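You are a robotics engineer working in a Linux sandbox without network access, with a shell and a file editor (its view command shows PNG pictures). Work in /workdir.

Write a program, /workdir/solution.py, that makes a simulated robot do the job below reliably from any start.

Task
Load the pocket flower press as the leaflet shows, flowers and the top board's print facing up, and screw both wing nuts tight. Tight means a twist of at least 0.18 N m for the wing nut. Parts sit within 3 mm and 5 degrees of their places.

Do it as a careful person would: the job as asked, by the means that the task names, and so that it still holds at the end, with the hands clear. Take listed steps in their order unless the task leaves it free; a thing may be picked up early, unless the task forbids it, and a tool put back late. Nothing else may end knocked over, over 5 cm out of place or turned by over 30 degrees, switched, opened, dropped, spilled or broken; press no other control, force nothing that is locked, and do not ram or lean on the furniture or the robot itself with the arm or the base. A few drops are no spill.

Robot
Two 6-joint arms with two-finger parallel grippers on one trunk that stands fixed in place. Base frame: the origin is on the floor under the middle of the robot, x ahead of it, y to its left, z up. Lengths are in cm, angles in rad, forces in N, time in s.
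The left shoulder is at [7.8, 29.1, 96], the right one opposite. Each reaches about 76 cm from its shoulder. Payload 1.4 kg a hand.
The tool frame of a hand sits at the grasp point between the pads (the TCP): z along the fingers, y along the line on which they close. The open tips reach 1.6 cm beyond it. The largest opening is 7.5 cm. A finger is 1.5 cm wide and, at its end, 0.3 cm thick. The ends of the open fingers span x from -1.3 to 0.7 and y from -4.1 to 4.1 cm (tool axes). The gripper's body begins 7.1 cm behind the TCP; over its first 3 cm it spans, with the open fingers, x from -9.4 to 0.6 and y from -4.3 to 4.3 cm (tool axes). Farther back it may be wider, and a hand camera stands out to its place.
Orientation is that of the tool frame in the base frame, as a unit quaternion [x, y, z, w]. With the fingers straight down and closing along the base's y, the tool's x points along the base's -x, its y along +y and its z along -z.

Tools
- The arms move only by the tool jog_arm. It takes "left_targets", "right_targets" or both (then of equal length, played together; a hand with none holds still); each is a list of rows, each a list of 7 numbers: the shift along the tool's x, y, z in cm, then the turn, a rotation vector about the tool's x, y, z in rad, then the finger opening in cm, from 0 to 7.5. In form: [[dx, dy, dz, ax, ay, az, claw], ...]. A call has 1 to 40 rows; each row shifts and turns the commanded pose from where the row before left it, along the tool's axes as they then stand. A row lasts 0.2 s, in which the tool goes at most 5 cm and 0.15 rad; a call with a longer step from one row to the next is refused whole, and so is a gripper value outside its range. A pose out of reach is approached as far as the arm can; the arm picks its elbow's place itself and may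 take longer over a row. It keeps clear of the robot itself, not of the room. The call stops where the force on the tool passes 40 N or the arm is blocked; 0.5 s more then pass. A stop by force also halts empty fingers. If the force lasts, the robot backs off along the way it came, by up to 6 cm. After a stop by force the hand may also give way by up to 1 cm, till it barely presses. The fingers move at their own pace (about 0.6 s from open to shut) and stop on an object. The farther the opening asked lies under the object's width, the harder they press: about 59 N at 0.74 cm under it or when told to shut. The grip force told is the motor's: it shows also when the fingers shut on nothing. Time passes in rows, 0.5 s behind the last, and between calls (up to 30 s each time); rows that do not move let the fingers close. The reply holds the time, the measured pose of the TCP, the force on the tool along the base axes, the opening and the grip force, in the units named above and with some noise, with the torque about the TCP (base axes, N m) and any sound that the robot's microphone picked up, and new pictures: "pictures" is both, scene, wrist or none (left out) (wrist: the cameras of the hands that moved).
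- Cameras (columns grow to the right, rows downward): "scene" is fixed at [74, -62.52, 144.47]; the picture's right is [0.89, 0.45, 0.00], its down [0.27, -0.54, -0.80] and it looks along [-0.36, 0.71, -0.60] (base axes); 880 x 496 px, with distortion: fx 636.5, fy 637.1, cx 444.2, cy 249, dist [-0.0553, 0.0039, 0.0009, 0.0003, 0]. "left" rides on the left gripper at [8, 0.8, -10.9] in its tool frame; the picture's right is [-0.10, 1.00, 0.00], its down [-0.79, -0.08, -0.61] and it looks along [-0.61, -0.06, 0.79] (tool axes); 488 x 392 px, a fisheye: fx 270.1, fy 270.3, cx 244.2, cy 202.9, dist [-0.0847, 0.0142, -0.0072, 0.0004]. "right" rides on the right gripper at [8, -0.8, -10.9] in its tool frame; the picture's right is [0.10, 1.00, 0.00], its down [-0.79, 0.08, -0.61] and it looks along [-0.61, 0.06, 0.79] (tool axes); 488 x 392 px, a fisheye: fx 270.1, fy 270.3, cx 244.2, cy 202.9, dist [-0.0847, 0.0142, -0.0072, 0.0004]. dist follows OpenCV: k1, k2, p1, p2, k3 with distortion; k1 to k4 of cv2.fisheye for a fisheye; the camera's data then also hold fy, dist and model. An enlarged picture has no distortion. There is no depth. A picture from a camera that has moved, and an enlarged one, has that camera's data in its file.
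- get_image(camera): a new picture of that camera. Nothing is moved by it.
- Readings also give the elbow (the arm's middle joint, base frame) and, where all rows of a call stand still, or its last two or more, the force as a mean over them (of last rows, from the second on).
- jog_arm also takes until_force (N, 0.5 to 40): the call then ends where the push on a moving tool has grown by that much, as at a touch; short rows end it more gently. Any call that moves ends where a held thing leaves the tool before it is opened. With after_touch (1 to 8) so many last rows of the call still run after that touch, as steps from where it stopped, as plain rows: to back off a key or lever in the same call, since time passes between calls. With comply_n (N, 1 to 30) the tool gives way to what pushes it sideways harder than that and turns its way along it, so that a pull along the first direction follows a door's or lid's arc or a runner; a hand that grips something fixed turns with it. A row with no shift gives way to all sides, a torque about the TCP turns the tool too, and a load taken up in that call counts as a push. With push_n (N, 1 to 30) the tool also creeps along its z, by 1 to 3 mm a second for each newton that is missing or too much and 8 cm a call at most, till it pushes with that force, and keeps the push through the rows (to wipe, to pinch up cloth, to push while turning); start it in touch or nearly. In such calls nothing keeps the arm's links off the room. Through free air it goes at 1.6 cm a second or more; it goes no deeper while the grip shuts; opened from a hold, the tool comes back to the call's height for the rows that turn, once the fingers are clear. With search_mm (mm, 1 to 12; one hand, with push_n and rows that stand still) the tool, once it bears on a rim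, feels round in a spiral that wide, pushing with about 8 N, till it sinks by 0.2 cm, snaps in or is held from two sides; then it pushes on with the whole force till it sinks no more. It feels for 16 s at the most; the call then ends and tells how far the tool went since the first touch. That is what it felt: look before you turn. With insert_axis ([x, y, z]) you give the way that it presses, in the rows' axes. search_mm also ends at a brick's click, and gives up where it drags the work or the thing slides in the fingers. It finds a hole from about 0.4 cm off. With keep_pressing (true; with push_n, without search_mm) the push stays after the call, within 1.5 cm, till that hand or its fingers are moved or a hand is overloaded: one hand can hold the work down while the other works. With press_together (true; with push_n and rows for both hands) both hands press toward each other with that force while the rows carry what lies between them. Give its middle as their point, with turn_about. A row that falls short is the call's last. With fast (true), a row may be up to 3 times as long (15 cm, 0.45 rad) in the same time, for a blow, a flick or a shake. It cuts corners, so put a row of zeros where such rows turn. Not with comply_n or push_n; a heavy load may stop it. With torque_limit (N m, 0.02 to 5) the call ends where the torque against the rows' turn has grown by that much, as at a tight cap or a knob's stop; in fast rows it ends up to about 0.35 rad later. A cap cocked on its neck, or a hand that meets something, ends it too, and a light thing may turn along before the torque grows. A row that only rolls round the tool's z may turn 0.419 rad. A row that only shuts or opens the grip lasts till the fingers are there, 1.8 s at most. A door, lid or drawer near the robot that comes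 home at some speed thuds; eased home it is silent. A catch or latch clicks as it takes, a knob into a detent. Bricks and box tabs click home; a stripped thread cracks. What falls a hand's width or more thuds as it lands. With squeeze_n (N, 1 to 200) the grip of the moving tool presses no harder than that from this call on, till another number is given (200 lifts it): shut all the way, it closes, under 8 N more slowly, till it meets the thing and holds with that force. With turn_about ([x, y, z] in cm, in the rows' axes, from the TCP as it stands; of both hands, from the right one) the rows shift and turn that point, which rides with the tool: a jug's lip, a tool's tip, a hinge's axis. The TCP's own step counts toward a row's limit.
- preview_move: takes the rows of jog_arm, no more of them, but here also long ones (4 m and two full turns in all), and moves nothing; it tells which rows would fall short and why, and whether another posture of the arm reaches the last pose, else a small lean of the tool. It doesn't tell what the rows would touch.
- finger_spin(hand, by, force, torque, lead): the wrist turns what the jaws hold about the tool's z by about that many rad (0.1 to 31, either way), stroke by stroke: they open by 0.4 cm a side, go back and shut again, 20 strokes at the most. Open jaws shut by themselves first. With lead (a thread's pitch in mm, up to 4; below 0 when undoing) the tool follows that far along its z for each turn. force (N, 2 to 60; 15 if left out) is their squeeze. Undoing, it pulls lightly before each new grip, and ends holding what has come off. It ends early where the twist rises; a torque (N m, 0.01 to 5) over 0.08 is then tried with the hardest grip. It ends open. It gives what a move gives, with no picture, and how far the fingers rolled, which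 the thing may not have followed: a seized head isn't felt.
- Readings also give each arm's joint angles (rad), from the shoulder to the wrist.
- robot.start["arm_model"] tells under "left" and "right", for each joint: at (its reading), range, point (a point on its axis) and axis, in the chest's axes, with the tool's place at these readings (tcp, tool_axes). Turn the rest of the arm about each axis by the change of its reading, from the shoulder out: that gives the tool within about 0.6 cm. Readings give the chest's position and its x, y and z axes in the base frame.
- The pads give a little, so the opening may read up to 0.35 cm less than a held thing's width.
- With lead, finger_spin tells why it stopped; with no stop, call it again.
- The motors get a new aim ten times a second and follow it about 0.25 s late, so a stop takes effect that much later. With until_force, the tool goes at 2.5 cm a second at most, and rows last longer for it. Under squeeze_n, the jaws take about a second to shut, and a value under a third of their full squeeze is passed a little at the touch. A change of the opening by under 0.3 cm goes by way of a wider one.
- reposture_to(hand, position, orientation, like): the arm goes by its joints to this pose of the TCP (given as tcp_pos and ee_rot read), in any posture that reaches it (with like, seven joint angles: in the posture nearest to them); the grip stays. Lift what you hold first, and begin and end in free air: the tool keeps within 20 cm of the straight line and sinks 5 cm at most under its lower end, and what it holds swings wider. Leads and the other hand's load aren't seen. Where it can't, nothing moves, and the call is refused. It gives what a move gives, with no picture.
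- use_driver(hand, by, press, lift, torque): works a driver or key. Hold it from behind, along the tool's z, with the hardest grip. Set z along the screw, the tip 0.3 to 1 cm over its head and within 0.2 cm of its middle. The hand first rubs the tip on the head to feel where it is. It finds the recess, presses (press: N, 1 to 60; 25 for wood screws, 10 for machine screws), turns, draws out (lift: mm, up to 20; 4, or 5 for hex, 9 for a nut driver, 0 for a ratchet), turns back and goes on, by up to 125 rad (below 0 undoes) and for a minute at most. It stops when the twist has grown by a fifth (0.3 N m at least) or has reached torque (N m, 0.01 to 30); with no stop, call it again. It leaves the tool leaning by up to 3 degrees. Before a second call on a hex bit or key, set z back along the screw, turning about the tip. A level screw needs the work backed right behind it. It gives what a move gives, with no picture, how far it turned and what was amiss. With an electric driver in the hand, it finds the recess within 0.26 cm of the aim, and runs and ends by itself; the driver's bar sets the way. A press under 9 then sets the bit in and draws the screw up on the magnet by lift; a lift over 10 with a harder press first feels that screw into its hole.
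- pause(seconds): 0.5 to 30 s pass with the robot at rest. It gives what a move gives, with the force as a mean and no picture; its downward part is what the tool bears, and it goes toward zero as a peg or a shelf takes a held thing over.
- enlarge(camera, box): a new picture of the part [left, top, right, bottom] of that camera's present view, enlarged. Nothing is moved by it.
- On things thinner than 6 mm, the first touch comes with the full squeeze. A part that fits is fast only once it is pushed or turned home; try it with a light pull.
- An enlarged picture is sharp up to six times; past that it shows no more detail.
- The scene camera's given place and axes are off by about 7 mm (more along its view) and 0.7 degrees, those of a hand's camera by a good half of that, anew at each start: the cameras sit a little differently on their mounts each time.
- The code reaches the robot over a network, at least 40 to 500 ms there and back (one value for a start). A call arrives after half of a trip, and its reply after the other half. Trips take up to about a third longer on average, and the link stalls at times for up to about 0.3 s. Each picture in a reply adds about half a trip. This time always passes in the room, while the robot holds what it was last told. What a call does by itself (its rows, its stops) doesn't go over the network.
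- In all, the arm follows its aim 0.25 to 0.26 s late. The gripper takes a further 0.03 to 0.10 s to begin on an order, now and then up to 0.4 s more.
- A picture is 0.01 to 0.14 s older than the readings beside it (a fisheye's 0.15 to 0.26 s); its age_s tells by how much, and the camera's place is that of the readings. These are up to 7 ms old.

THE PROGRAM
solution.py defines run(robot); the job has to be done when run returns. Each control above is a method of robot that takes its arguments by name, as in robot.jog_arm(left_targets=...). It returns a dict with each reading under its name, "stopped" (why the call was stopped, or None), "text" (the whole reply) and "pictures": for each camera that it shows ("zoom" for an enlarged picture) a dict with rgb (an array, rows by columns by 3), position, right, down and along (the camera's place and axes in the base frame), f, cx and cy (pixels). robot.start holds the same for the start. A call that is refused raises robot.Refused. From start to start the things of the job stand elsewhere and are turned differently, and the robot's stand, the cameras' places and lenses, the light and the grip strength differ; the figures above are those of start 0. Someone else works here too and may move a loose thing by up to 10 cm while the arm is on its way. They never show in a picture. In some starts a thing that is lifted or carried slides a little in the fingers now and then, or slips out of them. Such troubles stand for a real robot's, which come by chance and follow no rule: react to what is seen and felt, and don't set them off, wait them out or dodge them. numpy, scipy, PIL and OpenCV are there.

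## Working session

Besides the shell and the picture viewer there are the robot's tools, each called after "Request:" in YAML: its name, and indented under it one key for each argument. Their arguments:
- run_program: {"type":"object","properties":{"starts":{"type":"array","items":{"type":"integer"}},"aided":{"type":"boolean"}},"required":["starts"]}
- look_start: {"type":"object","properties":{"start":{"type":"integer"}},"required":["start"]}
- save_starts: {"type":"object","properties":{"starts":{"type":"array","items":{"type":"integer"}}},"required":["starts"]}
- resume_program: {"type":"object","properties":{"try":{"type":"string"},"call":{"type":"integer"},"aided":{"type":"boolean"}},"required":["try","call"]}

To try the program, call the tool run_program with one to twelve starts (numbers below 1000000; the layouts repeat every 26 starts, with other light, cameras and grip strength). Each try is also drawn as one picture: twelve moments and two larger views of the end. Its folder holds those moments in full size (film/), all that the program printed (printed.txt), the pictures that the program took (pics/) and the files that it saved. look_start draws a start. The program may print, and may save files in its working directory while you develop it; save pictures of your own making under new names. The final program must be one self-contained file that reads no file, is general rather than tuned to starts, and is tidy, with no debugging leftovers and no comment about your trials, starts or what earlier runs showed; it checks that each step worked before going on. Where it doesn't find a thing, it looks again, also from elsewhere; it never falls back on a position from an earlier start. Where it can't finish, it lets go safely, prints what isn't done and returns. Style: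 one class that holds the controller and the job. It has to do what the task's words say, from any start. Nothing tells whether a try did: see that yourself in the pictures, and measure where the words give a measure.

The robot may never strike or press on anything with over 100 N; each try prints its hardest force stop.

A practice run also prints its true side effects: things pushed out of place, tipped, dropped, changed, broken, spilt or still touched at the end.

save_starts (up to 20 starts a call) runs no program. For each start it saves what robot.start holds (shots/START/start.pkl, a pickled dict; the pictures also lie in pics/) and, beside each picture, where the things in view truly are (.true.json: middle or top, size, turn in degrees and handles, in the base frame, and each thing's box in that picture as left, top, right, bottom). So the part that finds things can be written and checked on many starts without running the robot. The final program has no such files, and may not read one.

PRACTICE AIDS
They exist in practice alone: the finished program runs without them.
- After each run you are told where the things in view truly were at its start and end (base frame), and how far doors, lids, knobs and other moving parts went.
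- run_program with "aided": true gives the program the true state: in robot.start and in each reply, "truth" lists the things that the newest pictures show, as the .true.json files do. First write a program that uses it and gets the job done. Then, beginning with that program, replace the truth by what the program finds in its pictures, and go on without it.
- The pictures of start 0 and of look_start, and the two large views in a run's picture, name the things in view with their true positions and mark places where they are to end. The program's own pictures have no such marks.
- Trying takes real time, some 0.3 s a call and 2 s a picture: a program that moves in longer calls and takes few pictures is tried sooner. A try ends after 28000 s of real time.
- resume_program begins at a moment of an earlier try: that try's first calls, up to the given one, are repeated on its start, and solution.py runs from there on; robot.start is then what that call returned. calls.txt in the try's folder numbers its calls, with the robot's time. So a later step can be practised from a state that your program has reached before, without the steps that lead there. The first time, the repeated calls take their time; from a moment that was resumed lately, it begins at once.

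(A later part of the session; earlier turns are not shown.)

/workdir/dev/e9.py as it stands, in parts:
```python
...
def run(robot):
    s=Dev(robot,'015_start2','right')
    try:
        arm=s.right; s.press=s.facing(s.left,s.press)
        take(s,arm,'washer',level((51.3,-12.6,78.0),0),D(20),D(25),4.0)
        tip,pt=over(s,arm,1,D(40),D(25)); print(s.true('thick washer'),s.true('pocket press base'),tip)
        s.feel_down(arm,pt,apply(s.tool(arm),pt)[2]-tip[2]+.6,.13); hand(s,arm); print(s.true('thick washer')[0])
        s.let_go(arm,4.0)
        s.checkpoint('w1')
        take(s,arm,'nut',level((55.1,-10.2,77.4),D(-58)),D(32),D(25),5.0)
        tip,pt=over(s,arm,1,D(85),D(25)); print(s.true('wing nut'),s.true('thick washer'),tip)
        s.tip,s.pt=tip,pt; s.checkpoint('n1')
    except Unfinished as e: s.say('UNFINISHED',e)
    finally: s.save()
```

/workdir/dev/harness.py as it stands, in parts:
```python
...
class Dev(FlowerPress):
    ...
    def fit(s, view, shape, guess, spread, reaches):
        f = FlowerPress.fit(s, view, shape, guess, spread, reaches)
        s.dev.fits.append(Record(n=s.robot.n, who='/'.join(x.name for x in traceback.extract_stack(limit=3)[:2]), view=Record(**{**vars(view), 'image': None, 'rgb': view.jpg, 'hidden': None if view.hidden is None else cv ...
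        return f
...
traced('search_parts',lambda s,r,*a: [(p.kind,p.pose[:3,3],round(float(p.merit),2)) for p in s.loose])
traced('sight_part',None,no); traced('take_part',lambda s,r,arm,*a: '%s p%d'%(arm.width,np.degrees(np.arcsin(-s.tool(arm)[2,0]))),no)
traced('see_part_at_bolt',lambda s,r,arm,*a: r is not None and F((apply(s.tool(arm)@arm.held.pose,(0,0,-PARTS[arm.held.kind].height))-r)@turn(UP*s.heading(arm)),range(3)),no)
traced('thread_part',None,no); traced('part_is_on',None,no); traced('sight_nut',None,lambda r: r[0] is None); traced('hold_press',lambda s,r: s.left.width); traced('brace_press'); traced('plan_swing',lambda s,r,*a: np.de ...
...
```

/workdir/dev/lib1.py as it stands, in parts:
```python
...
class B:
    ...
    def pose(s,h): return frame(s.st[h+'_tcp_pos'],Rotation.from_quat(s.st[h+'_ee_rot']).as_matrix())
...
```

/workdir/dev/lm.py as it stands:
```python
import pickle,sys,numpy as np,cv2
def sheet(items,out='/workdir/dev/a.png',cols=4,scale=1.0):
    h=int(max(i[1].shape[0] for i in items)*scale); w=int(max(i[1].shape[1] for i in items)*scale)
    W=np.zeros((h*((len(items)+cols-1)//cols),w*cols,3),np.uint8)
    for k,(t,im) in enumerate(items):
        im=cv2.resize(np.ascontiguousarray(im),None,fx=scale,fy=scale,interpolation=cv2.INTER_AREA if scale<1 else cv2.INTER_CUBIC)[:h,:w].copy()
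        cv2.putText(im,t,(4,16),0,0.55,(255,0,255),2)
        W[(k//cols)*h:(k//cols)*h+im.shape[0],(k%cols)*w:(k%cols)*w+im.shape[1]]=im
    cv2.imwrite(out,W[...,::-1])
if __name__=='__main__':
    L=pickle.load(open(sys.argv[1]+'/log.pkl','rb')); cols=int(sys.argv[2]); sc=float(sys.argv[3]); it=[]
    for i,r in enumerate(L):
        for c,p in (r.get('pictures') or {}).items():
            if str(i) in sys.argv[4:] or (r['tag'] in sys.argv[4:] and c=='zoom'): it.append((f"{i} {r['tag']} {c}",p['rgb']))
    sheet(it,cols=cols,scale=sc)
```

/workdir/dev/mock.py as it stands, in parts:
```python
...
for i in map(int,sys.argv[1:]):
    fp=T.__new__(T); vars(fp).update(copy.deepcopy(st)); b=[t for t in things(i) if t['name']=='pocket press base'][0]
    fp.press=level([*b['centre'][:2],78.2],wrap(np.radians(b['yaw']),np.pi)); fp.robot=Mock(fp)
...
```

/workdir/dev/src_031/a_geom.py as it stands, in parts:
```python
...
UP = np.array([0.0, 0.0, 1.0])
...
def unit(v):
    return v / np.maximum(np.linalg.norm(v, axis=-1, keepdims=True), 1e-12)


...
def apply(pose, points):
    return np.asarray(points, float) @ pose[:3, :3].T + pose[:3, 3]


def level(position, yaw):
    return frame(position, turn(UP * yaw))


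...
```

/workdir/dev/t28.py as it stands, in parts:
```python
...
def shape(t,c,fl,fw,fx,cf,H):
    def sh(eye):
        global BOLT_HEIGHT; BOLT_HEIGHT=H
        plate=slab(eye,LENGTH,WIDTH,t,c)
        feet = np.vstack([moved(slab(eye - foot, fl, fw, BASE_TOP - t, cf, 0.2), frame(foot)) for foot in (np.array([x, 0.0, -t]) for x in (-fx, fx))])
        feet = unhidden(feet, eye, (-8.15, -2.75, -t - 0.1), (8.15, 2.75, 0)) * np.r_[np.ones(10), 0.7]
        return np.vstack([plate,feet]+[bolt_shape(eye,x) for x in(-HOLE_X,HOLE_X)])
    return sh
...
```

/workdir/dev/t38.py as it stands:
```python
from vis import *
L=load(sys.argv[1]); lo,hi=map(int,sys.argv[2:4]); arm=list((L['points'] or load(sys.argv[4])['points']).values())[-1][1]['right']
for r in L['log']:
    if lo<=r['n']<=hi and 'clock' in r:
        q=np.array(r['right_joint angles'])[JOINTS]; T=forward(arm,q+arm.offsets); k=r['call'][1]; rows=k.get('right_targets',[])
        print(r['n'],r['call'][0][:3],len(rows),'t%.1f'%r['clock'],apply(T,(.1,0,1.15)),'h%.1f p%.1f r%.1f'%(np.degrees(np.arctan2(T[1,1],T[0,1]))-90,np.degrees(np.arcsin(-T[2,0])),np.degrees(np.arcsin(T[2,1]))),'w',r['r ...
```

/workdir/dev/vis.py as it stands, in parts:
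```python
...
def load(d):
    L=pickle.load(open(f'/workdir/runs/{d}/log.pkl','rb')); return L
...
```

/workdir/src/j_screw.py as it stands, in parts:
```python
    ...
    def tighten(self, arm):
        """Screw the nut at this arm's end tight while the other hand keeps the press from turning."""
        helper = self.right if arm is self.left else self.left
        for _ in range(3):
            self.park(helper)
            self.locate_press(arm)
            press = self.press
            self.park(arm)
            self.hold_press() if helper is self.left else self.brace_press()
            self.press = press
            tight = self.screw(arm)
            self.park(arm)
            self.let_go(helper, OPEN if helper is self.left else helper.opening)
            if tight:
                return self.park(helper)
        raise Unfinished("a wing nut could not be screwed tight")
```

```bash
cd /workdir/dev; python fits.py 032_start33 4 0.65 198 202 212 214 220 287-290 && cp a.png b.png; python fits.py 032_start45 4 0.65 195 199 209 243 257 273 282;  python t38.py 032_start33 196 221 | cut -c1-120; python - <<'E'
import cv2,numpy as np
a,b=cv2.imread('b.png'),cv2.imread('a.png'); w=max(a.shape[1],b.shape[1]); p=lambda x:np.pad(x,((0,0),(0,w-x.shape[1]),(0,0))); cv2.imwrite('a.png',np.vstack([p(a),p(b)])); print(a.shape,b.shape)
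E
```

```text
196 jog 6 t472.6 [ 56.12 -19.42  78.2 ] h11.9 p23.8 r-0.0 w 4.14 0.1 [3.4, 0.5, -0.9] [0.05, 0.09, 0.07]
197 jog 3 t474.0 [ 56.25 -19.36  77.97] h12.0 p24.1 r0.1 w 4.14 0.0 [-3.7, -1.1, 1.4] [0.0, -0.06, 0.06]
199 jog 3 t476.8 [ 56.32 -19.45  77.98] h11.9 p24.2 r0.0 w 1.94 26.9 [-0.1, 0.1, 1.2] [0.0, 0.05, 0.01]
200 jog 7 t479.1 [ 56.33 -19.56  81.78] h11.8 p24.2 r0.0 w 1.94 26.5 [-3.6, -0.5, -1.6] [0.04, -0.06, -0.01]
201 jog 23 t484.4 [41.47  9.16 83.35] h47.9 p24.7 r0.3 w 1.94 26.5 [3.2, 3.4, 1.6] [-0.05, 0.01, -0.02]
203 jog 4 t486.5 [41.48  8.89 82.65] h47.6 p24.6 r-1.0 w 1.94 26.4 [-0.1, -0.9, -0.5] [0.0, 0.01, 0.01]
204 jog 3 t487.8 [41.35  9.15 82.68] h48.0 p24.8 r-0.6 w 1.94 25.9 [-3.2, -3.0, 0.0] [0.04, 0.0, 0.0]
205 jog 3 t489.3 [41.52  9.16 82.71] h47.7 p25.1 r-0.9 w 1.94 26.0 [-2.9, -3.9, 0.0] [0.06, -0.06, 0.02]
206 jog 3 t490.7 [41.55  9.19 82.73] h47.7 p25.2 r-0.9 w 1.94 26.0 [-0.5, -1.3, 0.0] [0.0, -0.01, 0.02]
207 jog 3 t492.0 [41.6   9.15 82.73] h47.7 p25.2 r-0.8 w 1.94 25.5 [-0.6, -0.5, -0.9] [0.03, -0.02, 0.02]
208 jog 3 t493.4 [41.59  9.2  82.76] h47.6 p25.3 r-0.7 w 1.94 26.2 [-3.3, -2.1, -0.1] [0.05, -0.03, -0.03]
209 jog 3 t494.9 [41.73  9.07 82.73] h47.6 p25.3 r-0.9 w 1.94 25.7 [-1.9, -1.6, 0.6] [0.01, 0.0, -0.01]
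210 jog 3 t496.2 [41.63  9.12 82.73] h47.7 p25.2 r-0.9 w 1.94 25.9 [1.4, 0.3, -0.6] [-0.04, 0.02, -0.05]
211 jog 22 t501.4 [41.62  9.1  82.1 ] h47.7 p25.4 r-0.9 w 1.94 26.6 [0.2, 0.5, 1.0] [-0.04, 0.04, 0.01]
213 jog 4 t503.5 [41.63  9.12 82.79] h47.7 p25.1 r-0.9 w 1.94 25.8 [-3.2, -4.1, -1.3] [0.08, -0.05, 0.01]
215 jog 3 t505.3 [41.56  9.04 82.86] h47.7 p24.9 r-0.9 w 1.94 26.2 [-2.1, -3.3, -1.0] [0.03, -0.01, 0.0]
216 jog 3 t506.7 [41.8   9.21 82.89] h47.6 p25.5 r-0.8 w 1.94 26.6 [0.2, 0.5, -0.4] [0.0, -0.1, 0.03]
217 jog 3 t508.1 [41.51  8.87 82.67] h47.6 p24.5 r-0.8 w 1.94 26.7 [-1.6, -1.7, -0.3] [0.04, -0.02, -0.02]
218 jog 3 t509.4 [41.71  9.1  82.8 ] h47.6 p25.1 r-0.8 w 1.94 26.5 [-3.8, -3.5, -1.2] [0.04, -0.01, -0.03]
219 jog 22 t514.6 [41.74  9.19 82.16] h47.6 p25.5 r-0.7 w 1.94 26.5 [3.9, 4.3, 1.6] [-0.07, 0.08, 0.0]
221 jog 4 t516.6 [41.58  8.96 82.85] h47.6 p24.9 r-0.8 w 1.94 25.7 [1.3, 1.8, -0.2] [-0.02, 0.07, -0.02]
(634, 1268, 3) (634, 1268, 3)
```

View /workdir/dev/a.png

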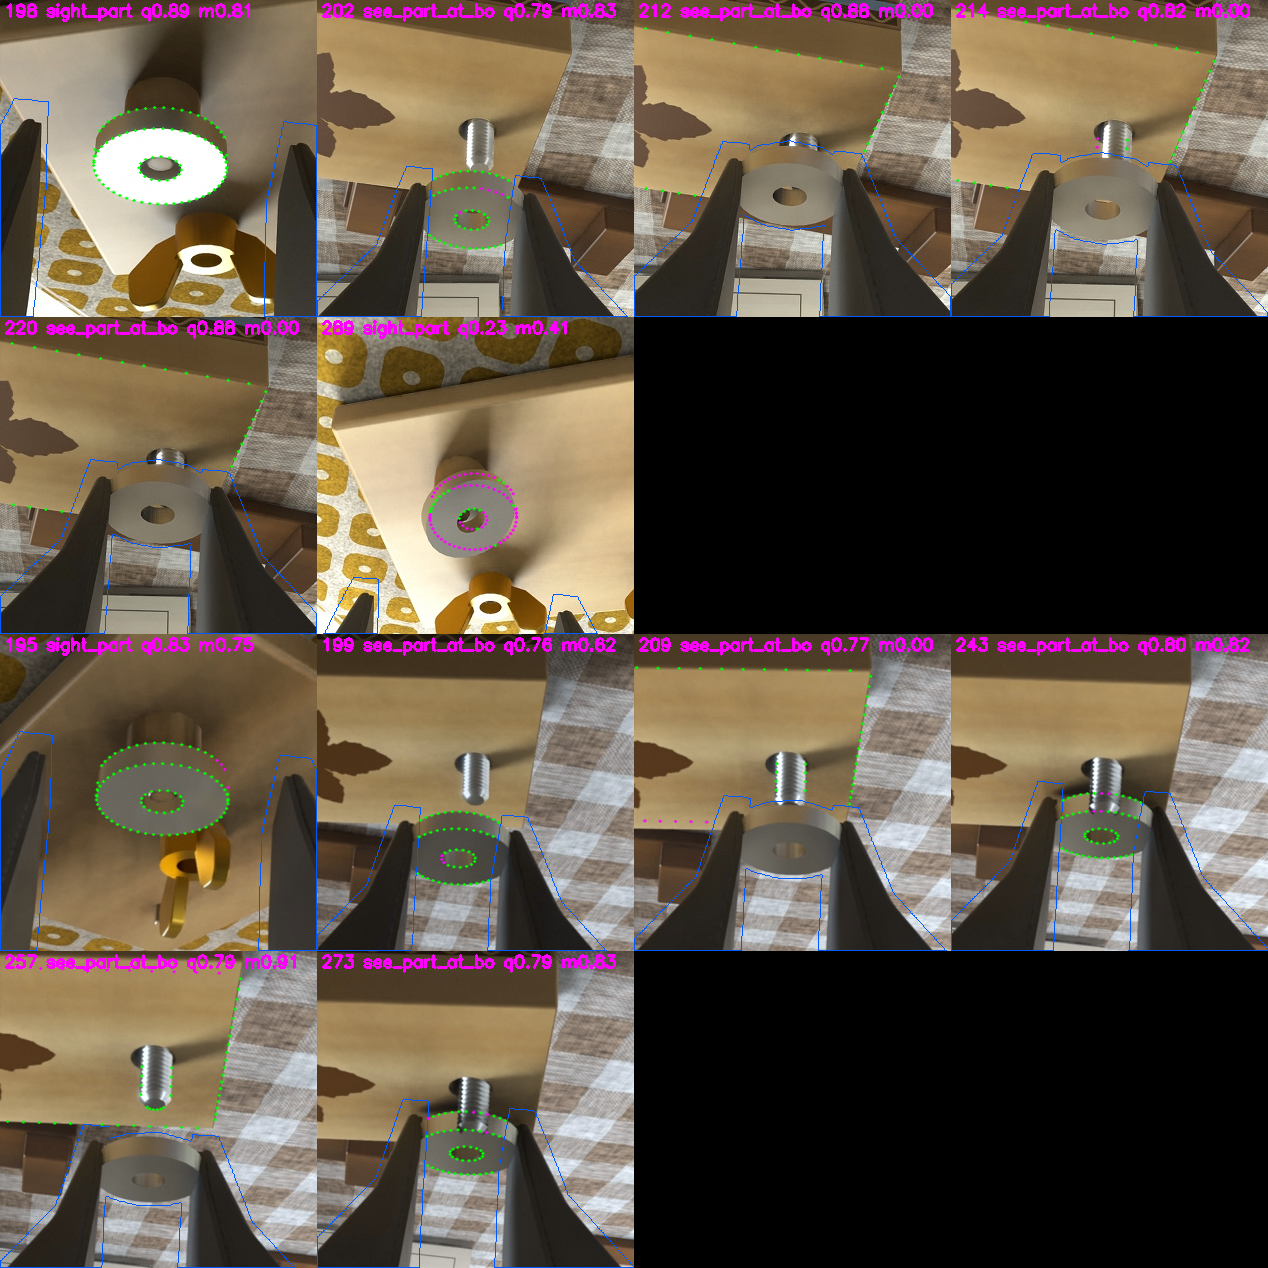

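```bash
cd /workdir/dev; cat > t45.py <<'E'
from vis import *
import os
for run in sorted(r for r in os.listdir('../runs') if r.startswith(sys.argv[1])):
    L=load(run); tr={r['n']:r.get('truth') for r in L['log']}; by={}
    for f in L['fits']:
        w=f.who.split('/')[1]
        if w in('see_part_at_bolt','sight_part'): by.setdefault((f.n,w),[]).append(f)
    out=[]; pre=None; k=0
    for (n,w),fs in by.items():
        v=fs[0].view; eye=v.pose[:3,3]
        if w=='sight_part': pre=np.linalg.norm(fs[-1].fit.pose[:3,3]-eye); k=0; out.append('\n   '); continue
        k+=1
        if k>3 or len(fs)<2 or not tr.get(n): continue
        part,tgt=fs[-2].fit,fs[-1].fit
        isnut=len(part.outline)>0 and fs[-1].reaches==(50,12,4)
        T=tr[n]; b=[t for t in T if t['name']=='pocket press base']; p=[t for t in T if t['name']==('wing nut' if isnut else 'thick washer')]
        if not b or not p or tgt.quality<.5: continue
        P=level([*b[0]['centre'][:2],78.2],np.radians(b[0]['yaw'])); pc=part.pose[:3,3]
        p=min(p,key=lambda t:np.linalg.norm(np.array(t['centre'])-pc)); true=np.array(p['centre'])+UP*(-.135 if isnut else .2)
        tt=min((apply(P,(e*6.6,0,3.6)) for e in(-1,1)),key=lambda x:np.linalg.norm(x-pc))
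        et=apply(tgt.pose,UP*.6) if isnut else min((apply(tgt.pose,(e*6.6,0,3.6)) for e in(-1,1)),key=lambda x:np.linalg.norm(x-pc))
        err=(pc-et)-(true-tt); s=unit(pc-eye)
        out.append('%s%d al%+.1f ac%.1f dw%+.1f z%.2f |'%('N' if isnut else 'W',n,10*err@s,10*np.linalg.norm(err-s*(err@s)),10*(np.linalg.norm(pc-eye)-pre),et[2]))
    print(run[-2:],' '.join(out).replace('\n    \n','\n').replace('\n    \n','\n').replace('\n    \n','\n'))
E
python t45.py 032 | grep -v '^ *$' | cut -c1-140
```

```text
26 
    W180 al+5.6 ac0.3 dw+0.0 z82.00 | W185 al+4.8 ac0.3 dw-0.2 z81.96 | 
29 
    W154 al+1.8 ac1.0 dw+0.3 z81.87 | W158 al+3.7 ac0.9 dw+0.1 z81.93 | W160 al+2.7 ac1.8 dw+0.3 z81.91 | 
    W206 al-0.0 ac1.0 dw+0.2 z81.81 | W214 al+0.9 ac0.6 dw+0.2 z81.83 | 
    N230 al-0.0 ac0.6 dw-0.2 z81.74 | N237 al-0.2 ac1.3 dw-0.7 z81.89 | 
    N398 al+0.8 ac0.8 dw-0.1 z81.81 | N409 al+1.6 ac1.8 dw-0.4 z82.08 |
30 
    W160 al+3.1 ac0.4 dw+0.3 z81.84 | W166 al+3.4 ac1.2 dw+0.3 z81.76 | W168 al+2.7 ac1.4 dw+0.4 z81.79 | 
    W241 al+1.5 ac2.4 dw-0.2 z81.88 | W247 al+2.5 ac1.1 dw-0.5 z81.99 | W249 al+2.0 ac0.7 dw-0.4 z82.05 | 
    N285 al-0.6 ac1.7 dw-0.6 z81.70 | N293 al+0.5 ac2.7 dw-0.6 z81.98 | 
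    N413 al+0.7 ac1.9 dw-0.5 z81.92 | N419 al-0.3 ac0.3 dw-0.7 z81.92 | N430 al+0.9 ac0.9 dw-0.7 z81.97 | 
31 
    W183 al+0.2 ac1.1 dw+0.5 z81.75 | W193 al+2.3 ac0.7 dw+1.0 z81.84 | W195 al+1.5 ac0.8 dw+1.2 z81.78 | 
    W217 al+2.4 ac0.8 dw-0.0 z82.07 | W223 al+2.8 ac0.6 dw-0.2 z82.09 | W225 al+1.8 ac0.8 dw-0.2 z82.10 | 
    N245 al-0.6 ac1.0 dw-0.7 z81.72 | N250 al-0.8 ac1.1 dw-1.2 z81.94 | 
    N392 al+0.5 ac0.8 dw-0.4 z81.93 | N403 al-0.7 ac1.3 dw-0.7 z81.99 | N408 al+0.9 ac3.3 dw-0.8 z82.32 |
32 
    W189 al+0.4 ac0.3 dw+0.3 z81.76 | W194 al-0.8 ac0.3 dw-0.7 z81.73 | 
    W211 al+5.3 ac0.3 dw+0.2 z82.06 | W221 al+3.8 ac0.3 dw-0.2 z82.00 | W223 al+3.8 ac0.6 dw-0.4 z82.09 | 
    N257 al+0.1 ac0.7 dw-0.2 z81.71 | N262 al-1.4 ac0.4 dw-0.5 z81.78 | 
    N407 al-0.7 ac0.6 dw-1.0 z81.89 | N413 al-0.7 ac1.2 dw-1.4 z81.94 | N424 al-1.6 ac1.3 dw-1.4 z82.00 |
33 
    W181 al+0.5 ac0.8 dw+0.3 z81.85 | W187 al+0.9 ac1.6 dw+0.4 z81.85 | 
    W202 al+2.9 ac1.8 dw+0.5 z81.99 | W212 al+2.6 ac0.8 dw+0.8 z81.95 | W214 al+3.0 ac0.9 dw+0.8 z82.02 | 
34 
35 
    W185 al+1.8 ac0.2 dw+0.2 z81.94 | W189 al+1.4 ac1.0 dw+0.3 z81.89 | 
    W204 al+1.5 ac0.7 dw-0.4 z81.99 | W209 al+1.0 ac0.3 dw-0.5 z82.04 | 
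    N225 al-0.8 ac0.8 dw-0.9 z81.78 | N236 al-0.7 ac1.2 dw-1.1 z81.95 | 
    N370 al-0.8 ac0.8 dw-0.0 z81.94 | N381 al+0.2 ac0.7 dw-0.3 z81.97 |
37 
    W162 al+1.5 ac0.5 dw+0.7 z81.80 | W167 al+1.0 ac1.1 dw+0.7 z81.79 | W169 al+0.9 ac0.8 dw+0.7 z81.85 | 
    W191 al-1.6 ac0.4 dw+1.0 z81.74 | W195 al+1.1 ac0.1 dw+1.3 z81.83 | W197 al-0.8 ac0.4 dw+1.6 z81.82 | 
    N220 al-0.7 ac0.2 dw-0.9 z81.72 | N227 al-0.5 ac1.1 dw-1.0 z81.90 | 
    N362 al+0.7 ac0.6 dw-0.2 z81.84 | N373 al+1.5 ac1.0 dw-0.7 z82.09 |
41 
    W161 al+2.9 ac0.5 dw+0.5 z81.86 | W166 al+3.5 ac0.1 dw+0.6 z81.87 | W168 al+3.3 ac0.5 dw+0.8 z81.87 | 
    W188 al+1.6 ac0.9 dw+0.4 z81.95 | W194 al+3.0 ac0.2 dw-0.4 z82.02 | 
    N210 al+0.4 ac0.7 dw-0.4 z81.70 | N221 al+0.4 ac0.7 dw-0.7 z81.75 | N232 al+0.0 ac0.3 dw-0.7 z81.79 | 
    N389 al-0.2 ac0.2 dw+0.1 z81.87 | N400 al+0.7 ac2.1 dw+0.1 z82.09 |
45 
    W180 al+2.1 ac0.9 dw+0.4 z81.86 | W184 al+0.4 ac1.0 dw+0.2 z81.76 | 
    W199 al-8.1 ac1.4 dw+0.1 z81.35 | W209 al-7.2 ac2.1 dw+0.3 z81.23 | W211 al-7.5 ac1.1 dw+0.6 z81.34 | 
48 
    W165 al+2.5 ac0.4 dw+0.0 z81.88 | W169 al+3.3 ac0.6 dw+0.1 z81.81 | W171 al+2.0 ac0.4 dw-0.1 z81.84 | 
    W192 al+2.3 ac0.6 dw-1.1 z81.98 | W201 al+2.5 ac0.5 dw-1.1 z82.03 | 
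    N217 al-0.8 ac0.2 dw-0.5 z81.70 | N228 al-0.3 ac0.8 dw-0.5 z81.76 | 
    N386 al+0.2 ac1.0 dw-0.3 z81.89 | N393 al-0.2 ac0.6 dw-0.5 z81.89 |
```

```bash
cd /workdir; wc -l src/*.py; cat src/g_core.py
```

```text
  130 src/a_geom.py
   66 src/b_cam.py
  174 src/c_fit.py
  113 src/d_shapes.py
  154 src/e_find.py
  444 src/g_core.py
  244 src/h_cards.py
  182 src/i_parts.py
  187 src/j_screw.py
   66 src/k_job.py
 1760 total


FRICTION = np.array([4.5, 14.0, 10.0, 6.0, 8.0, 6.5]) / 1000    # rad by which each joint trails its command
PLAY = 0.0031                                                   # rad of slack between the first motor and the arm
OPEN = 7.5
CARRY = 86.0                                                    # tool height that clears everything on the table
CARD_SQUEEZE, PART_SQUEEZE, HOLD_SQUEEZE = 8.0, 30.0, 20.0
NUT_OPEN = 5.5
LEAD, NEARLY_DOWN = 0.1, 0.07                                   # the thread's pitch; the gap under a nut that calls for care
TIGHT = 0.38                                                    # N m as read, of which about 0.07 is the wrist's friction
PINCH = np.array([0.1, 0.0, 1.15])                              # where the pads hold a small part, in tool axes


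class Unfinished(Exception):
    """A step of the job that could not be done."""


class Slipped(Exception):
    """What a hand carried has left its fingers."""


class FlowerPress:
    """Drives both arms and loads the press."""

    def __init__(self, robot):
        self.robot = robot
        self.left, self.right = self.arms = [self.make_arm(robot.start, side) for side in ("left", "right")]
        self.seen, self.loose = [], []
        self.press = None
        self.top = np.eye(4)
        self.washers = set()
        self.wings = {}
        self.home = None
        self.parts_near = self.polar(self.right, 0.33, 49, TABLE)

    @property
    def stack(self):
        return self.top[2, 3]

    # ---- arm state -------------------------------------------------------------------------------------------

    @staticmethod
    def make_arm(start, side):
        arm = arm_geometry(start["arm_model"][side], np.array(start["chest position"]))
        arm.side, arm.hub = side, arm.points[0] * [1, 1, 0]
        arm.read, arm.swivel, arm.aim = arm.at.copy(), arm.at[0], arm.at.copy()
        arm.opening = arm.width = min(start[side + "_width"], OPEN)
        arm.camera = make_view(start["pictures"][side])
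        arm.given_mount = arm.mount = inverse(arm.tool) @ arm.camera.pose
        arm.offsets, arm.zoom, arm.calibrated, arm.held = np.zeros(6), 1.0, False, None
        return arm

    @staticmethod
    def linked(arm):
        """The motors' readings, with the first joint where its slack has left it."""
        return np.r_[arm.swivel, arm.read[1:]]

    def tool(self, arm):
        """Where the tool truly is."""
        return forward(arm, self.linked(arm) + arm.offsets)

    @staticmethod
    def aimed(arm):
        return forward(arm, arm.aim + arm.offsets)

    @staticmethod
    def margin(arm, pose):
        """How far the joints stay from their limits at a true tool pose; negative if it is out of reach."""
        joints, margin = joints_for(arm, pose)
        return min(margin, joints_for(arm, forward(arm, joints - arm.offsets))[1])

    @staticmethod
    def note_joints(arm, joints):
        arm.read = joints
        arm.swivel = np.clip(arm.swivel, joints[0] - PLAY, joints[0] + PLAY)

    def note_readings(self, reply):
        weights = np.r_[[80.0] * 3, [800.0] * 3]
        for arm in self.arms:
            joints = np.array(reply[arm.side + "_joint angles"])[JOINTS]
            pose, jacobian = forward(arm, joints, True)
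            told = frame(reply[arm.side + "_tcp_pos"], Rotation.from_quat(reply[arm.side + "_ee_rot"]).as_matrix())
            rows = jacobian * weights[:, None]
            finer = np.linalg.solve(rows.T @ rows + np.eye(6) * 1700 ** 2, rows.T @ (difference(told, pose) * weights))
            self.note_joints(arm, joints + finer)
            arm.width, arm.twist = reply[arm.side + "_width"], reply[arm.side + "_torque"][2]

    # ---- motion ----------------------------------------------------------------------------------------------

    @staticmethod
    def rows_between(arm, start, aim):
        """The fewest rows that lead from one joint aim to the next, each as its aim and its step."""
        for count in itertools.count(1):
            aims = np.linspace(start, aim, count + 1)
            poses = [forward(arm, joints) for joints in aims]
            steps = [step_between(*pair) for pair in zip(poses, poses[1:])]
            if all(np.linalg.norm(step[:3]) < 4.8 and np.linalg.norm(step[3:]) < 0.146 for step in steps):
                return list(zip(aims[1:], steps))

    def jog(self, arm, aims, openings=None, **options):
        """Send joint aims (as the motors read them), one a row. Returns False if the robot stopped early."""
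        openings = np.clip(np.broadcast_to(arm.opening if openings is None else openings, len(aims)), 0, OPEN)
        plan, start = [], arm.aim
        for aim, opening in zip(aims, openings):
            plan += [(*row, float(opening)) for row in self.rows_between(arm, start, aim)]
            start = aim
        for first in range(0, len(plan), 40):
            rows = []
            for aim, step, opening in plan[first:first + 40]:
                rows.append([*step.tolist(), opening])
                arm.swivel = np.clip(arm.swivel, aim[0] - PLAY - FRICTION[0], aim[0] + PLAY + FRICTION[0])
                arm.aim, arm.opening = aim, opening
            reply = self.robot.jog_arm(**{arm.side + "_targets": rows}, **options)
            self.note_readings(reply)
            stopped = reply["stopped"] or "out of reach" in reply["text"]
            if stopped:
                arm.aim = arm.read.copy()
            if arm.held and arm.opening == 0 and (arm.width < arm.held.width - 0.6 or "left the tool" in reply["text"]):
                raise Slipped()
            if stopped:
                return False
        return True

    @staticmethod
    def led(start, path):
        """Aims that lead each joint along a path by its friction."""
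        aims, lead = [], np.zeros(6)
        for before, joints in zip([start] + path, path):
            lead = np.clip(lead + (joints - before) / 0.004, -1, 1)
            aims.append(joints + lead * FRICTION)
        return aims

    def follow(self, arm, path, openings=None):
        """Take the joints along a path and ease off at the end."""
        aims = self.led(arm.read, path)
        if np.ndim(openings):
            openings = [*openings, openings[-1], openings[-1]]
        return self.jog(arm, aims + [aims[-1], path[-1]], openings)

    @staticmethod
    def trim(arm):
        """At rest in free air the command lies within friction of the readings; draw the record of it that way."""
        arm.aim = arm.aim - 0.6 * np.clip(arm.aim - arm.read, -2 * FRICTION, 2 * FRICTION)
        return True

    @staticmethod
    def line_to(arm, start, goal, pace=1.0):
        """Joint aims that take the tool along a straight line, starting and ending gently."""
        end = joints_for(arm, goal)[0] - arm.offsets
        first, last = forward(arm, start), forward(arm, end)
        way = difference(last, first)
        size = max(np.linalg.norm(way[:3]) / 2.5, np.linalg.norm(way[3:]) / 0.08, np.abs(end - start).max() / 0.085)
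        shares = np.linspace(0, 1, int(np.ceil(size / pace + 0.5)) + 1)[1:]
        aims = []
        for share in shares ** 2 * (3 - 2 * shares):
            rough = start + (end - start) * share
            joints, margin = joints_for(arm, frame(first[:3, 3] + way[:3] * share, forward(arm, rough)[:3, :3]))
            aims.append(joints if margin > 0 else rough)
        return aims

    def move(self, arm, *goals, opening=None, pace=1.0):
        """Go through true tool poses in straight lines."""
        path = [arm.read]
        for goal in goals:
            path += self.line_to(arm, path[-1], goal, pace)
        return self.follow(arm, path[1:], opening)

    def jacobian_at(self, arm, point):
        """The true tool pose, and how the joints shift a point of the tool and turn it."""
        pose, jacobian = forward(arm, self.linked(arm) + arm.offsets, True)
        jacobian[:3] += np.cross(jacobian[3:].T, apply(pose, point) - pose[:3, 3]).T
        return pose, jacobian

    def feel_down(self, arm, point, depth, radius, twist=0.0, rows=26):
        """Sink while the wrist circles a point of the tool, so that a hole there finds the bolt under it."""
        pose, jacobian = self.jacobian_at(arm, point)
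        sink = joints_for(arm, shifted(pose, -UP * depth))[0] - joints_for(arm, pose)[0]
        wrist, path = np.linalg.inv(jacobian[[0, 1, 5]][:, 3:]), []
        for row in range(1, rows + 1):
            size, angle = min(row / (0.6 * rows), 1.0, (rows - row) / 2), row * 1.1
            sway = wrist @ [radius * np.cos(angle), radius * np.sin(angle), twist * np.sin(0.62 * angle)]
            path.append(arm.read + sink * min(1.25 * row / rows, 1.0) + np.r_[0, 0, 0, sway * size])
        self.follow(arm, path)

    def settle(self, arm, goal, point=(0, 0, 0), tolerance=(0.05, 0.15, 0.02, 0.005), tries=10):
        """Nudge the joints until a point of the tool is at its goal.

        `tolerance` is sideways and upward (cm), then of tilt and heading (rad). The wrist takes the small errors.
        """
        scale = np.array(tolerance)[[0, 0, 1, 2, 2, 3]]
        effort, drift, point = np.ones(6), np.zeros(6), frame(point)
        for _ in range(tries):
            pose, jacobian = self.jacobian_at(arm, point[:3, 3])
            error = difference(goal @ point, pose @ point) / scale
            if np.abs(error).max() < 1:
                return True
            weights = np.where(np.abs(error) < 0.7, [2, 2, 0.3, 0.3, 0.3, 1], [2, 2, 1, 1, 1, 1])
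            rows = jacobian / scale[:, None] * weights[:, None]
            change = np.linalg.solve(rows.T @ rows + np.diag([60, 20, 20, 10, 10, 10]) ** 2, rows.T @ (error * weights))
            active = np.abs(change) > [0.004, 0.003, 0.004, 0.0008, 0.0008, 0.002]
            rows = rows * active
            change = np.linalg.solve(rows.T @ rows + np.eye(6) * 25, rows.T @ (error * weights))
            if np.abs(change).max() > 0.2:
                return False
            before, end = arm.read, arm.read + change
            if active[0]:
                end[0] = arm.swivel + change[0] + PLAY * np.sign(change[0])
            push = end + np.sign(change) * FRICTION * effort * active
            if not self.jog(arm, [push - drift, push - drift, end - drift]):
                return False
            drift[1:4] += np.where(np.abs(arm.read - end) > 0.007, 0.8 * (arm.read - end), 0.0)[1:4]
            done = (arm.read - before)[active] / (end - before)[active]
            effort[active] *= np.where(done < 0.4, 1.3, np.where(done > 1.6, 0.7, 1.0))
        return False

    def grip(self, arm, opening, squeeze=None):
        options = {} if squeeze is None else {"squeeze_n": squeeze}
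        self.jog(arm, [arm.aim] * 3, opening, **options)

    @staticmethod
    def bearing(arm, point):
        """Direction and distance of a point from the arm's upright axis."""
        way = np.asarray(point)[:2] - arm.hub[:2]
        return np.arctan2(way[1], way[0]), np.hypot(*way)

    @staticmethod
    def polar(arm, bearing, distance, height):
        return arm.hub + [distance * np.cos(bearing), distance * np.sin(bearing), height]

    def leaning(self, arm, position, heading, pitch=0.0, roll=0.0):
        """The most upright hand pose at a position that the arm reaches, or None."""
        for lean in np.arange(pitch, np.radians(56), 0.04):
            pose = hand_pose(position, heading, lean, roll)
            if self.margin(arm, pose) > 0.08:
                return pose
        return None

    def within_reach(self, arm, pose):
        """The pose, drawn toward the arm's axis as far as needed to reach it."""
        inward = unit((arm.hub - pose[:3, 3]) * [1, 1, 0])
        for step in np.arange(0, 25, 0.5):
            if self.margin(arm, shifted(pose, inward * step)) > 0.03:
                return shifted(pose, inward * step)
        return pose

    def travel(self, arm, goal, opening=None):
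        """Go to a pose over the things on the table; a wide swing is made with the arm drawn in."""
        def raised(pose):
            return self.within_reach(arm, shifted(pose, UP * max(0.0, CARRY - pose[2, 3])))

        start = self.aimed(arm)
        if np.linalg.norm((goal - start)[:2, 3]) < 2.0:
            return self.move(arm, goal, opening=opening)
        (first, near), (last, far) = self.bearing(arm, start[:3, 3]), self.bearing(arm, goal[:3, 3])
        stops = [raised(start)] if start[2, 3] < CARRY - 0.5 else []
        if abs(last - first) > 0.35:
            halfway = forward(arm, (arm.aim + joints_for(arm, goal)[0]) / 2)
            distance = max(min(near, far) - 16 * min(abs(last - first), 0.7), 27.0)
            stops.append(self.within_reach(arm, frame(self.polar(arm, (first + last) / 2, distance, max(CARRY + 1, halfway[2, 3])), halfway[:3, :3])))
        stops += [raised(goal), goal] if goal[2, 3] < CARRY - 0.5 else [goal]
        return self.move(arm, *stops, opening=opening) and self.trim(arm)

    def park(self, arm):
        bearing = 0.3 if arm is self.left else -0.7
        self.travel(arm, hand_pose(self.polar(arm, bearing, 25, 96), bearing))

    # ---- seeing ----------------------------------------------------------------------------------------------

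    def posed(self, arm, view):
        """Give a hand's picture the place and focal length that the calibration now tells."""
        view.tool = forward(arm, view.joints + arm.offsets)
        view.pose, view.focal = view.tool @ arm.mount, view.given_focal * arm.zoom
        return view

    def look(self, arm, points=None, mask_load=True):
        """A picture from the hand's camera, enlarged round the points, with the hand and its load masked."""
        area = None
        if points is not None:
            camera = Record(**{**vars(arm.camera), "pose": self.tool(arm) @ arm.mount})
            pixels = np.clip(project(camera, points), 0, camera.size)
            middle, half = (pixels.min(0) + pixels.max(0)) / 2, max(np.ptp(pixels, axis=0).max() / 2, 42)
            area = [*np.maximum(middle - half, 0).tolist(), *np.minimum(middle + half, camera.size).tolist()]
        reply = self.robot.enlarge(camera=arm.side, box=area) if area else self.robot.get_image(camera=arm.side)
        view = make_view(reply["pictures"]["zoom" if area else arm.side])
        self.note_joints(arm, joints_for(arm, view.pose @ inverse(arm.given_mount))[0])
        view.joints, view.given_focal, view.opening = self.linked(arm), view.focal, arm.width
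        self.posed(arm, view)
        for body in hand_bodies(arm.width, 0.12 if arm.calibrated else 0.3):
            cover(view, apply(view.tool, body))
        if arm.held and mask_load:
            self.mask_load(arm, view)
        return view

    @staticmethod
    def mask_load(arm, view):
        for body in arm.held.bodies:
            cover(view, apply(view.tool @ arm.held.pose, body))

    def fit(self, view, shape, guess, spread, reaches):
        return fit_shape([view], shape, guess, spread, reaches)

    def fit_fingers(self, arm, view):
        bare = Record(**{**vars(view), "pose": np.eye(4), "hidden": None})
        return self.fit(bare, lambda eye: finger_shape(view.opening), inverse(arm.mount), [0.5] * 3 + [0.001] * 3, (16, 5, 3))

    @staticmethod
    def plates_in(view, middle, radius, rough=False, height=2.1):
        """Every plate of the kit that a picture shows round a point, about so high over the table."""
        spread = [0.6, 0.4, 0.6, 0.06, 0.06, 0.05] if rough else [0.5, 0.4, 0.5, 0.015, 0.015, 0.04]
        middle = np.r_[middle[:2], TABLE + height]
        candidates = find_plates(view, middle, radius, LENGTH, WIDTH, slack=0.3 if rough else 0.2, count=9)
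        found = (identify(view, candidate.pose, spread) for candidate in candidates if candidate.score > 0.22)
        return [plate for plate in found if plate]

    def remember(self, plates):
        for plate in sorted(plates, key=lambda plate: -plate.merit):
            if all(np.linalg.norm((plate.pose - other.pose)[:2, 3]) > 4.0 for other in self.seen):
                self.seen.append(plate)

    def lookout(self, arm, bearing, pitch=0.3):
        """A wide picture of the table from above, with the arm drawn in."""
        self.travel(arm, hand_pose(self.polar(arm, bearing, 33, 98), bearing, pitch))
        return self.look(arm)

    # ---- calibration -----------------------------------------------------------------------------------------

    def adjust(self, arm, fingers, sightings, target, spread):
        """Solve for joint offsets, camera mount, focal length and the target's level pose from matched edges."""
        def equations(fit, noise):
            weights = np.sqrt(fit.near * fit.outline[:, 10]) / noise
            basis, triangle = np.linalg.qr(fit.slopes * weights[:, None])
            return triangle, basis.T @ (fit.miss * weights)

        def residuals(x):
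            mount, place = nudged(arm.given_mount, x[6:12]), target @ level([x[13], x[14], 0], x[15])
            parts = [x / prior]
            for (triangle, miss), fit in finger_terms:
                parts.append(triangle @ np.r_[step_between(fit.pose, inverse(mount)), x[12] - np.log(fit.zoom)] - miss)
            for (triangle, miss), whiten, view, fit in sight_terms:
                seen = inverse(forward(arm, view.joints + x[:6]) @ mount) @ place
                parts.append(whiten @ (triangle @ np.r_[step_between(fit.relative, seen), x[12] - np.log(fit.zoom)] - miss))
            return np.concatenate(parts)

        prior = np.r_[[0.03] * 5, 0.06, 0.4, 0.4, 0.6, [0.007] * 3, 0.015, spread]
        finger_terms, sight_terms = [(equations(fit, 1.0), fit) for fit in fingers], []
        for view, fit in sightings:
            triangle, miss = equations(fit, 1.5)
            pose, jacobian = forward(arm, view.joints + arm.offsets, True)
            jacobian[:3] += np.cross(jacobian[3:].T, fit.pose[:3, 3] - pose[:3, 3]).T
            wobble = triangle[:, :6] @ np.kron(np.eye(2), fit.pose[:3, :3].T) @ jacobian * 0.001
            whiten = np.linalg.inv(np.linalg.cholesky(np.eye(7) + wobble @ wobble.T))
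            sight_terms.append(((triangle, miss), whiten, view, fit))
        start = np.r_[arm.offsets, step_between(arm.given_mount, arm.mount), np.log(arm.zoom), 0, 0, 0]
        result = least_squares(residuals, start, x_scale=prior, loss="soft_l1", f_scale=2.0, max_nfev=15)
        x = result.x
        arm.offsets, arm.mount, arm.zoom = x[:6], nudged(arm.given_mount, x[6:12]), np.exp(x[12])
        misfit = np.sqrt(np.mean(result.fun[16 + 7 * len(fingers):].reshape(-1, 7) ** 2, 1))
        return target @ level([x[13], x[14], 0], x[15]), misfit

    def viewpoint(self, arm, target, swing, pitch, roll, distance, sight=(-0.33, 0, 1)):
        """A hand pose from which the target shows along `sight` (tool axes), or None if the arm can't get there."""
        heading = self.bearing(arm, target)[0] + swing
        for lean in np.arange(pitch, 0.7, 0.05):
            pose = hand_pose((0, 0, 0), heading, lean, roll)
            pose[:3, 3] = target - apply(pose, np.array([8.0, 0, -11]) + distance * unit(np.array(sight)))
            pose[2, 3] = max(pose[2, 3], CARRY)
            if self.margin(arm, pose) > 0.1:
                return pose
        return None

    def press_outline(self, eye):
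        return press_shape(eye, self.top, washers=self.washers)

    def sight_press(self, view, guess, spread, rough):
        """Fit the press near a guess; a rough guess is first improved by looking for its rectangle."""
        guesses = [guess]
        if rough:
            plates = find_plates(view, guess[:3, 3] + UP * self.stack, 15, LENGTH, WIDTH, 0.15, 0.35, 2)
            guesses = [level(plate.pose[:3, 3] - UP * self.stack, yaw_of(guess) + wrap(yaw_of(plate.pose) - yaw_of(guess), np.pi))
                       for plate in plates] + guesses
        fits = [self.fit(view, self.press_outline, guess, spread, (24, 10, 4) if rough else (14, 6, 4)) for guess in guesses]
        fit = max(fits, key=lambda fit: fit.quality + marks_seen(fit))
        return fit if fit.quality > 0.45 and fit.quality + marks_seen(fit) > 1.05 else None

    def calibrate(self, arm):
        """Find the arm's joint offsets and its camera's true mount and lens from views of the press and the fingers."""
        def stamped(view, fit):
            fit.zoom, fit.relative = arm.zoom, inverse(view.pose) @ fit.pose
            return fit

        known = any(other.calibrated for other in self.arms)
        target = level(np.r_[self.press[:2, 3], TABLE + BASE_TOP], yaw_of(self.press))
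        spread = [0.2, 0.2, 0.02] if known else [3.0, 3.0, 0.2]
        place, sightings, fingers = target, [], []
        for swing, pitch, roll, distance in ((0, 0.1, 0, 27), (0, 0.5, 0, 30), (-0.9, 0.2, 0.2, 24), (-0.4, 0.1, -0.25, 23),
                                             (0.1, 0.25, 0.25, 22), (0.7, 0.15, -0.1, 25), (0.3, 0.3, 0.1, 26), (0, 0, 0, 22)):
            mirror = 1 if arm is self.left else -1
            pose = self.viewpoint(arm, place[:3, 3], swing * mirror, pitch, roll * mirror, distance)
            if pose is None:
                continue
            self.travel(arm, pose, OPEN)
            if not fingers:
                view = self.look(arm, apply(self.tool(arm), box((0.7,), (-6.5, 6.5), (2, -5))))
                fingers = [stamped(view, fit) for fit in [self.fit_fingers(arm, view)] if fit.quality > 0.6]
            rough = len(sightings) < 3
            margin = 4.0 if not sightings else 1.5
            view = self.look(arm, apply(place, box((-8 - margin, 8 + margin), (-3 - margin, 3 + margin), (0, 3))))
            fit = self.sight_press(view, place, [0.6] * 3 + [0.05] * 3 if rough else [0.4] * 3 + [0.02] * 3, rough)
            if fit:
                sightings.append((view, stamped(view, fit)))
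                place, misfit = self.adjust(arm, fingers, sightings, target, spread)
        for _ in range(2):
            views = [self.posed(arm, view) for view, _ in sightings]
            fits = [self.sight_press(view, place, [0.1] * 3 + [0.003] * 3, False) for view in views]
            sightings = [(view, stamped(view, fit)) for view, fit in zip(views, fits) if fit]
            if len(sightings) < 5 or not fingers:
                return False
            place, misfit = self.adjust(arm, fingers, sightings, target, spread)
        self.press, arm.calibrated, arm.misfit = place, np.sum(misfit < 2.5) >= 5, misfit
        return arm.calibrated

    def calibrate_right(self):
        for _ in range(3):
            self.park(self.left)
            done = self.calibrate(self.right)
            self.park(self.right)
            if done:
                return
            self.locate_press(self.left)
        raise Unfinished("the right hand's camera could not be set by the press")

    def survey(self):
        """Find the press, calibrate both arms on it and note where the plates lie."""
        arm, views = self.left, []
        self.park(self.right)
        for bearing in (-0.55, -0.8, -0.25, 0.1):
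            views.append(self.lookout(arm, bearing))
            plates = self.plates_in(views[-1], self.polar(arm, bearing, 45, 0), 34, rough=True)
            for press in sorted((plate for plate in plates if plate.kind == "press"), key=lambda plate: -plate.merit):
                self.press = press.pose
                if self.calibrate(arm):
                    self.remember(self.plates_in(self.posed(arm, views[-1]), self.polar(arm, bearing, 48, 0), 38))
                    return self.calibrate_right()
        raise Unfinished("the base of the press was not found")
```

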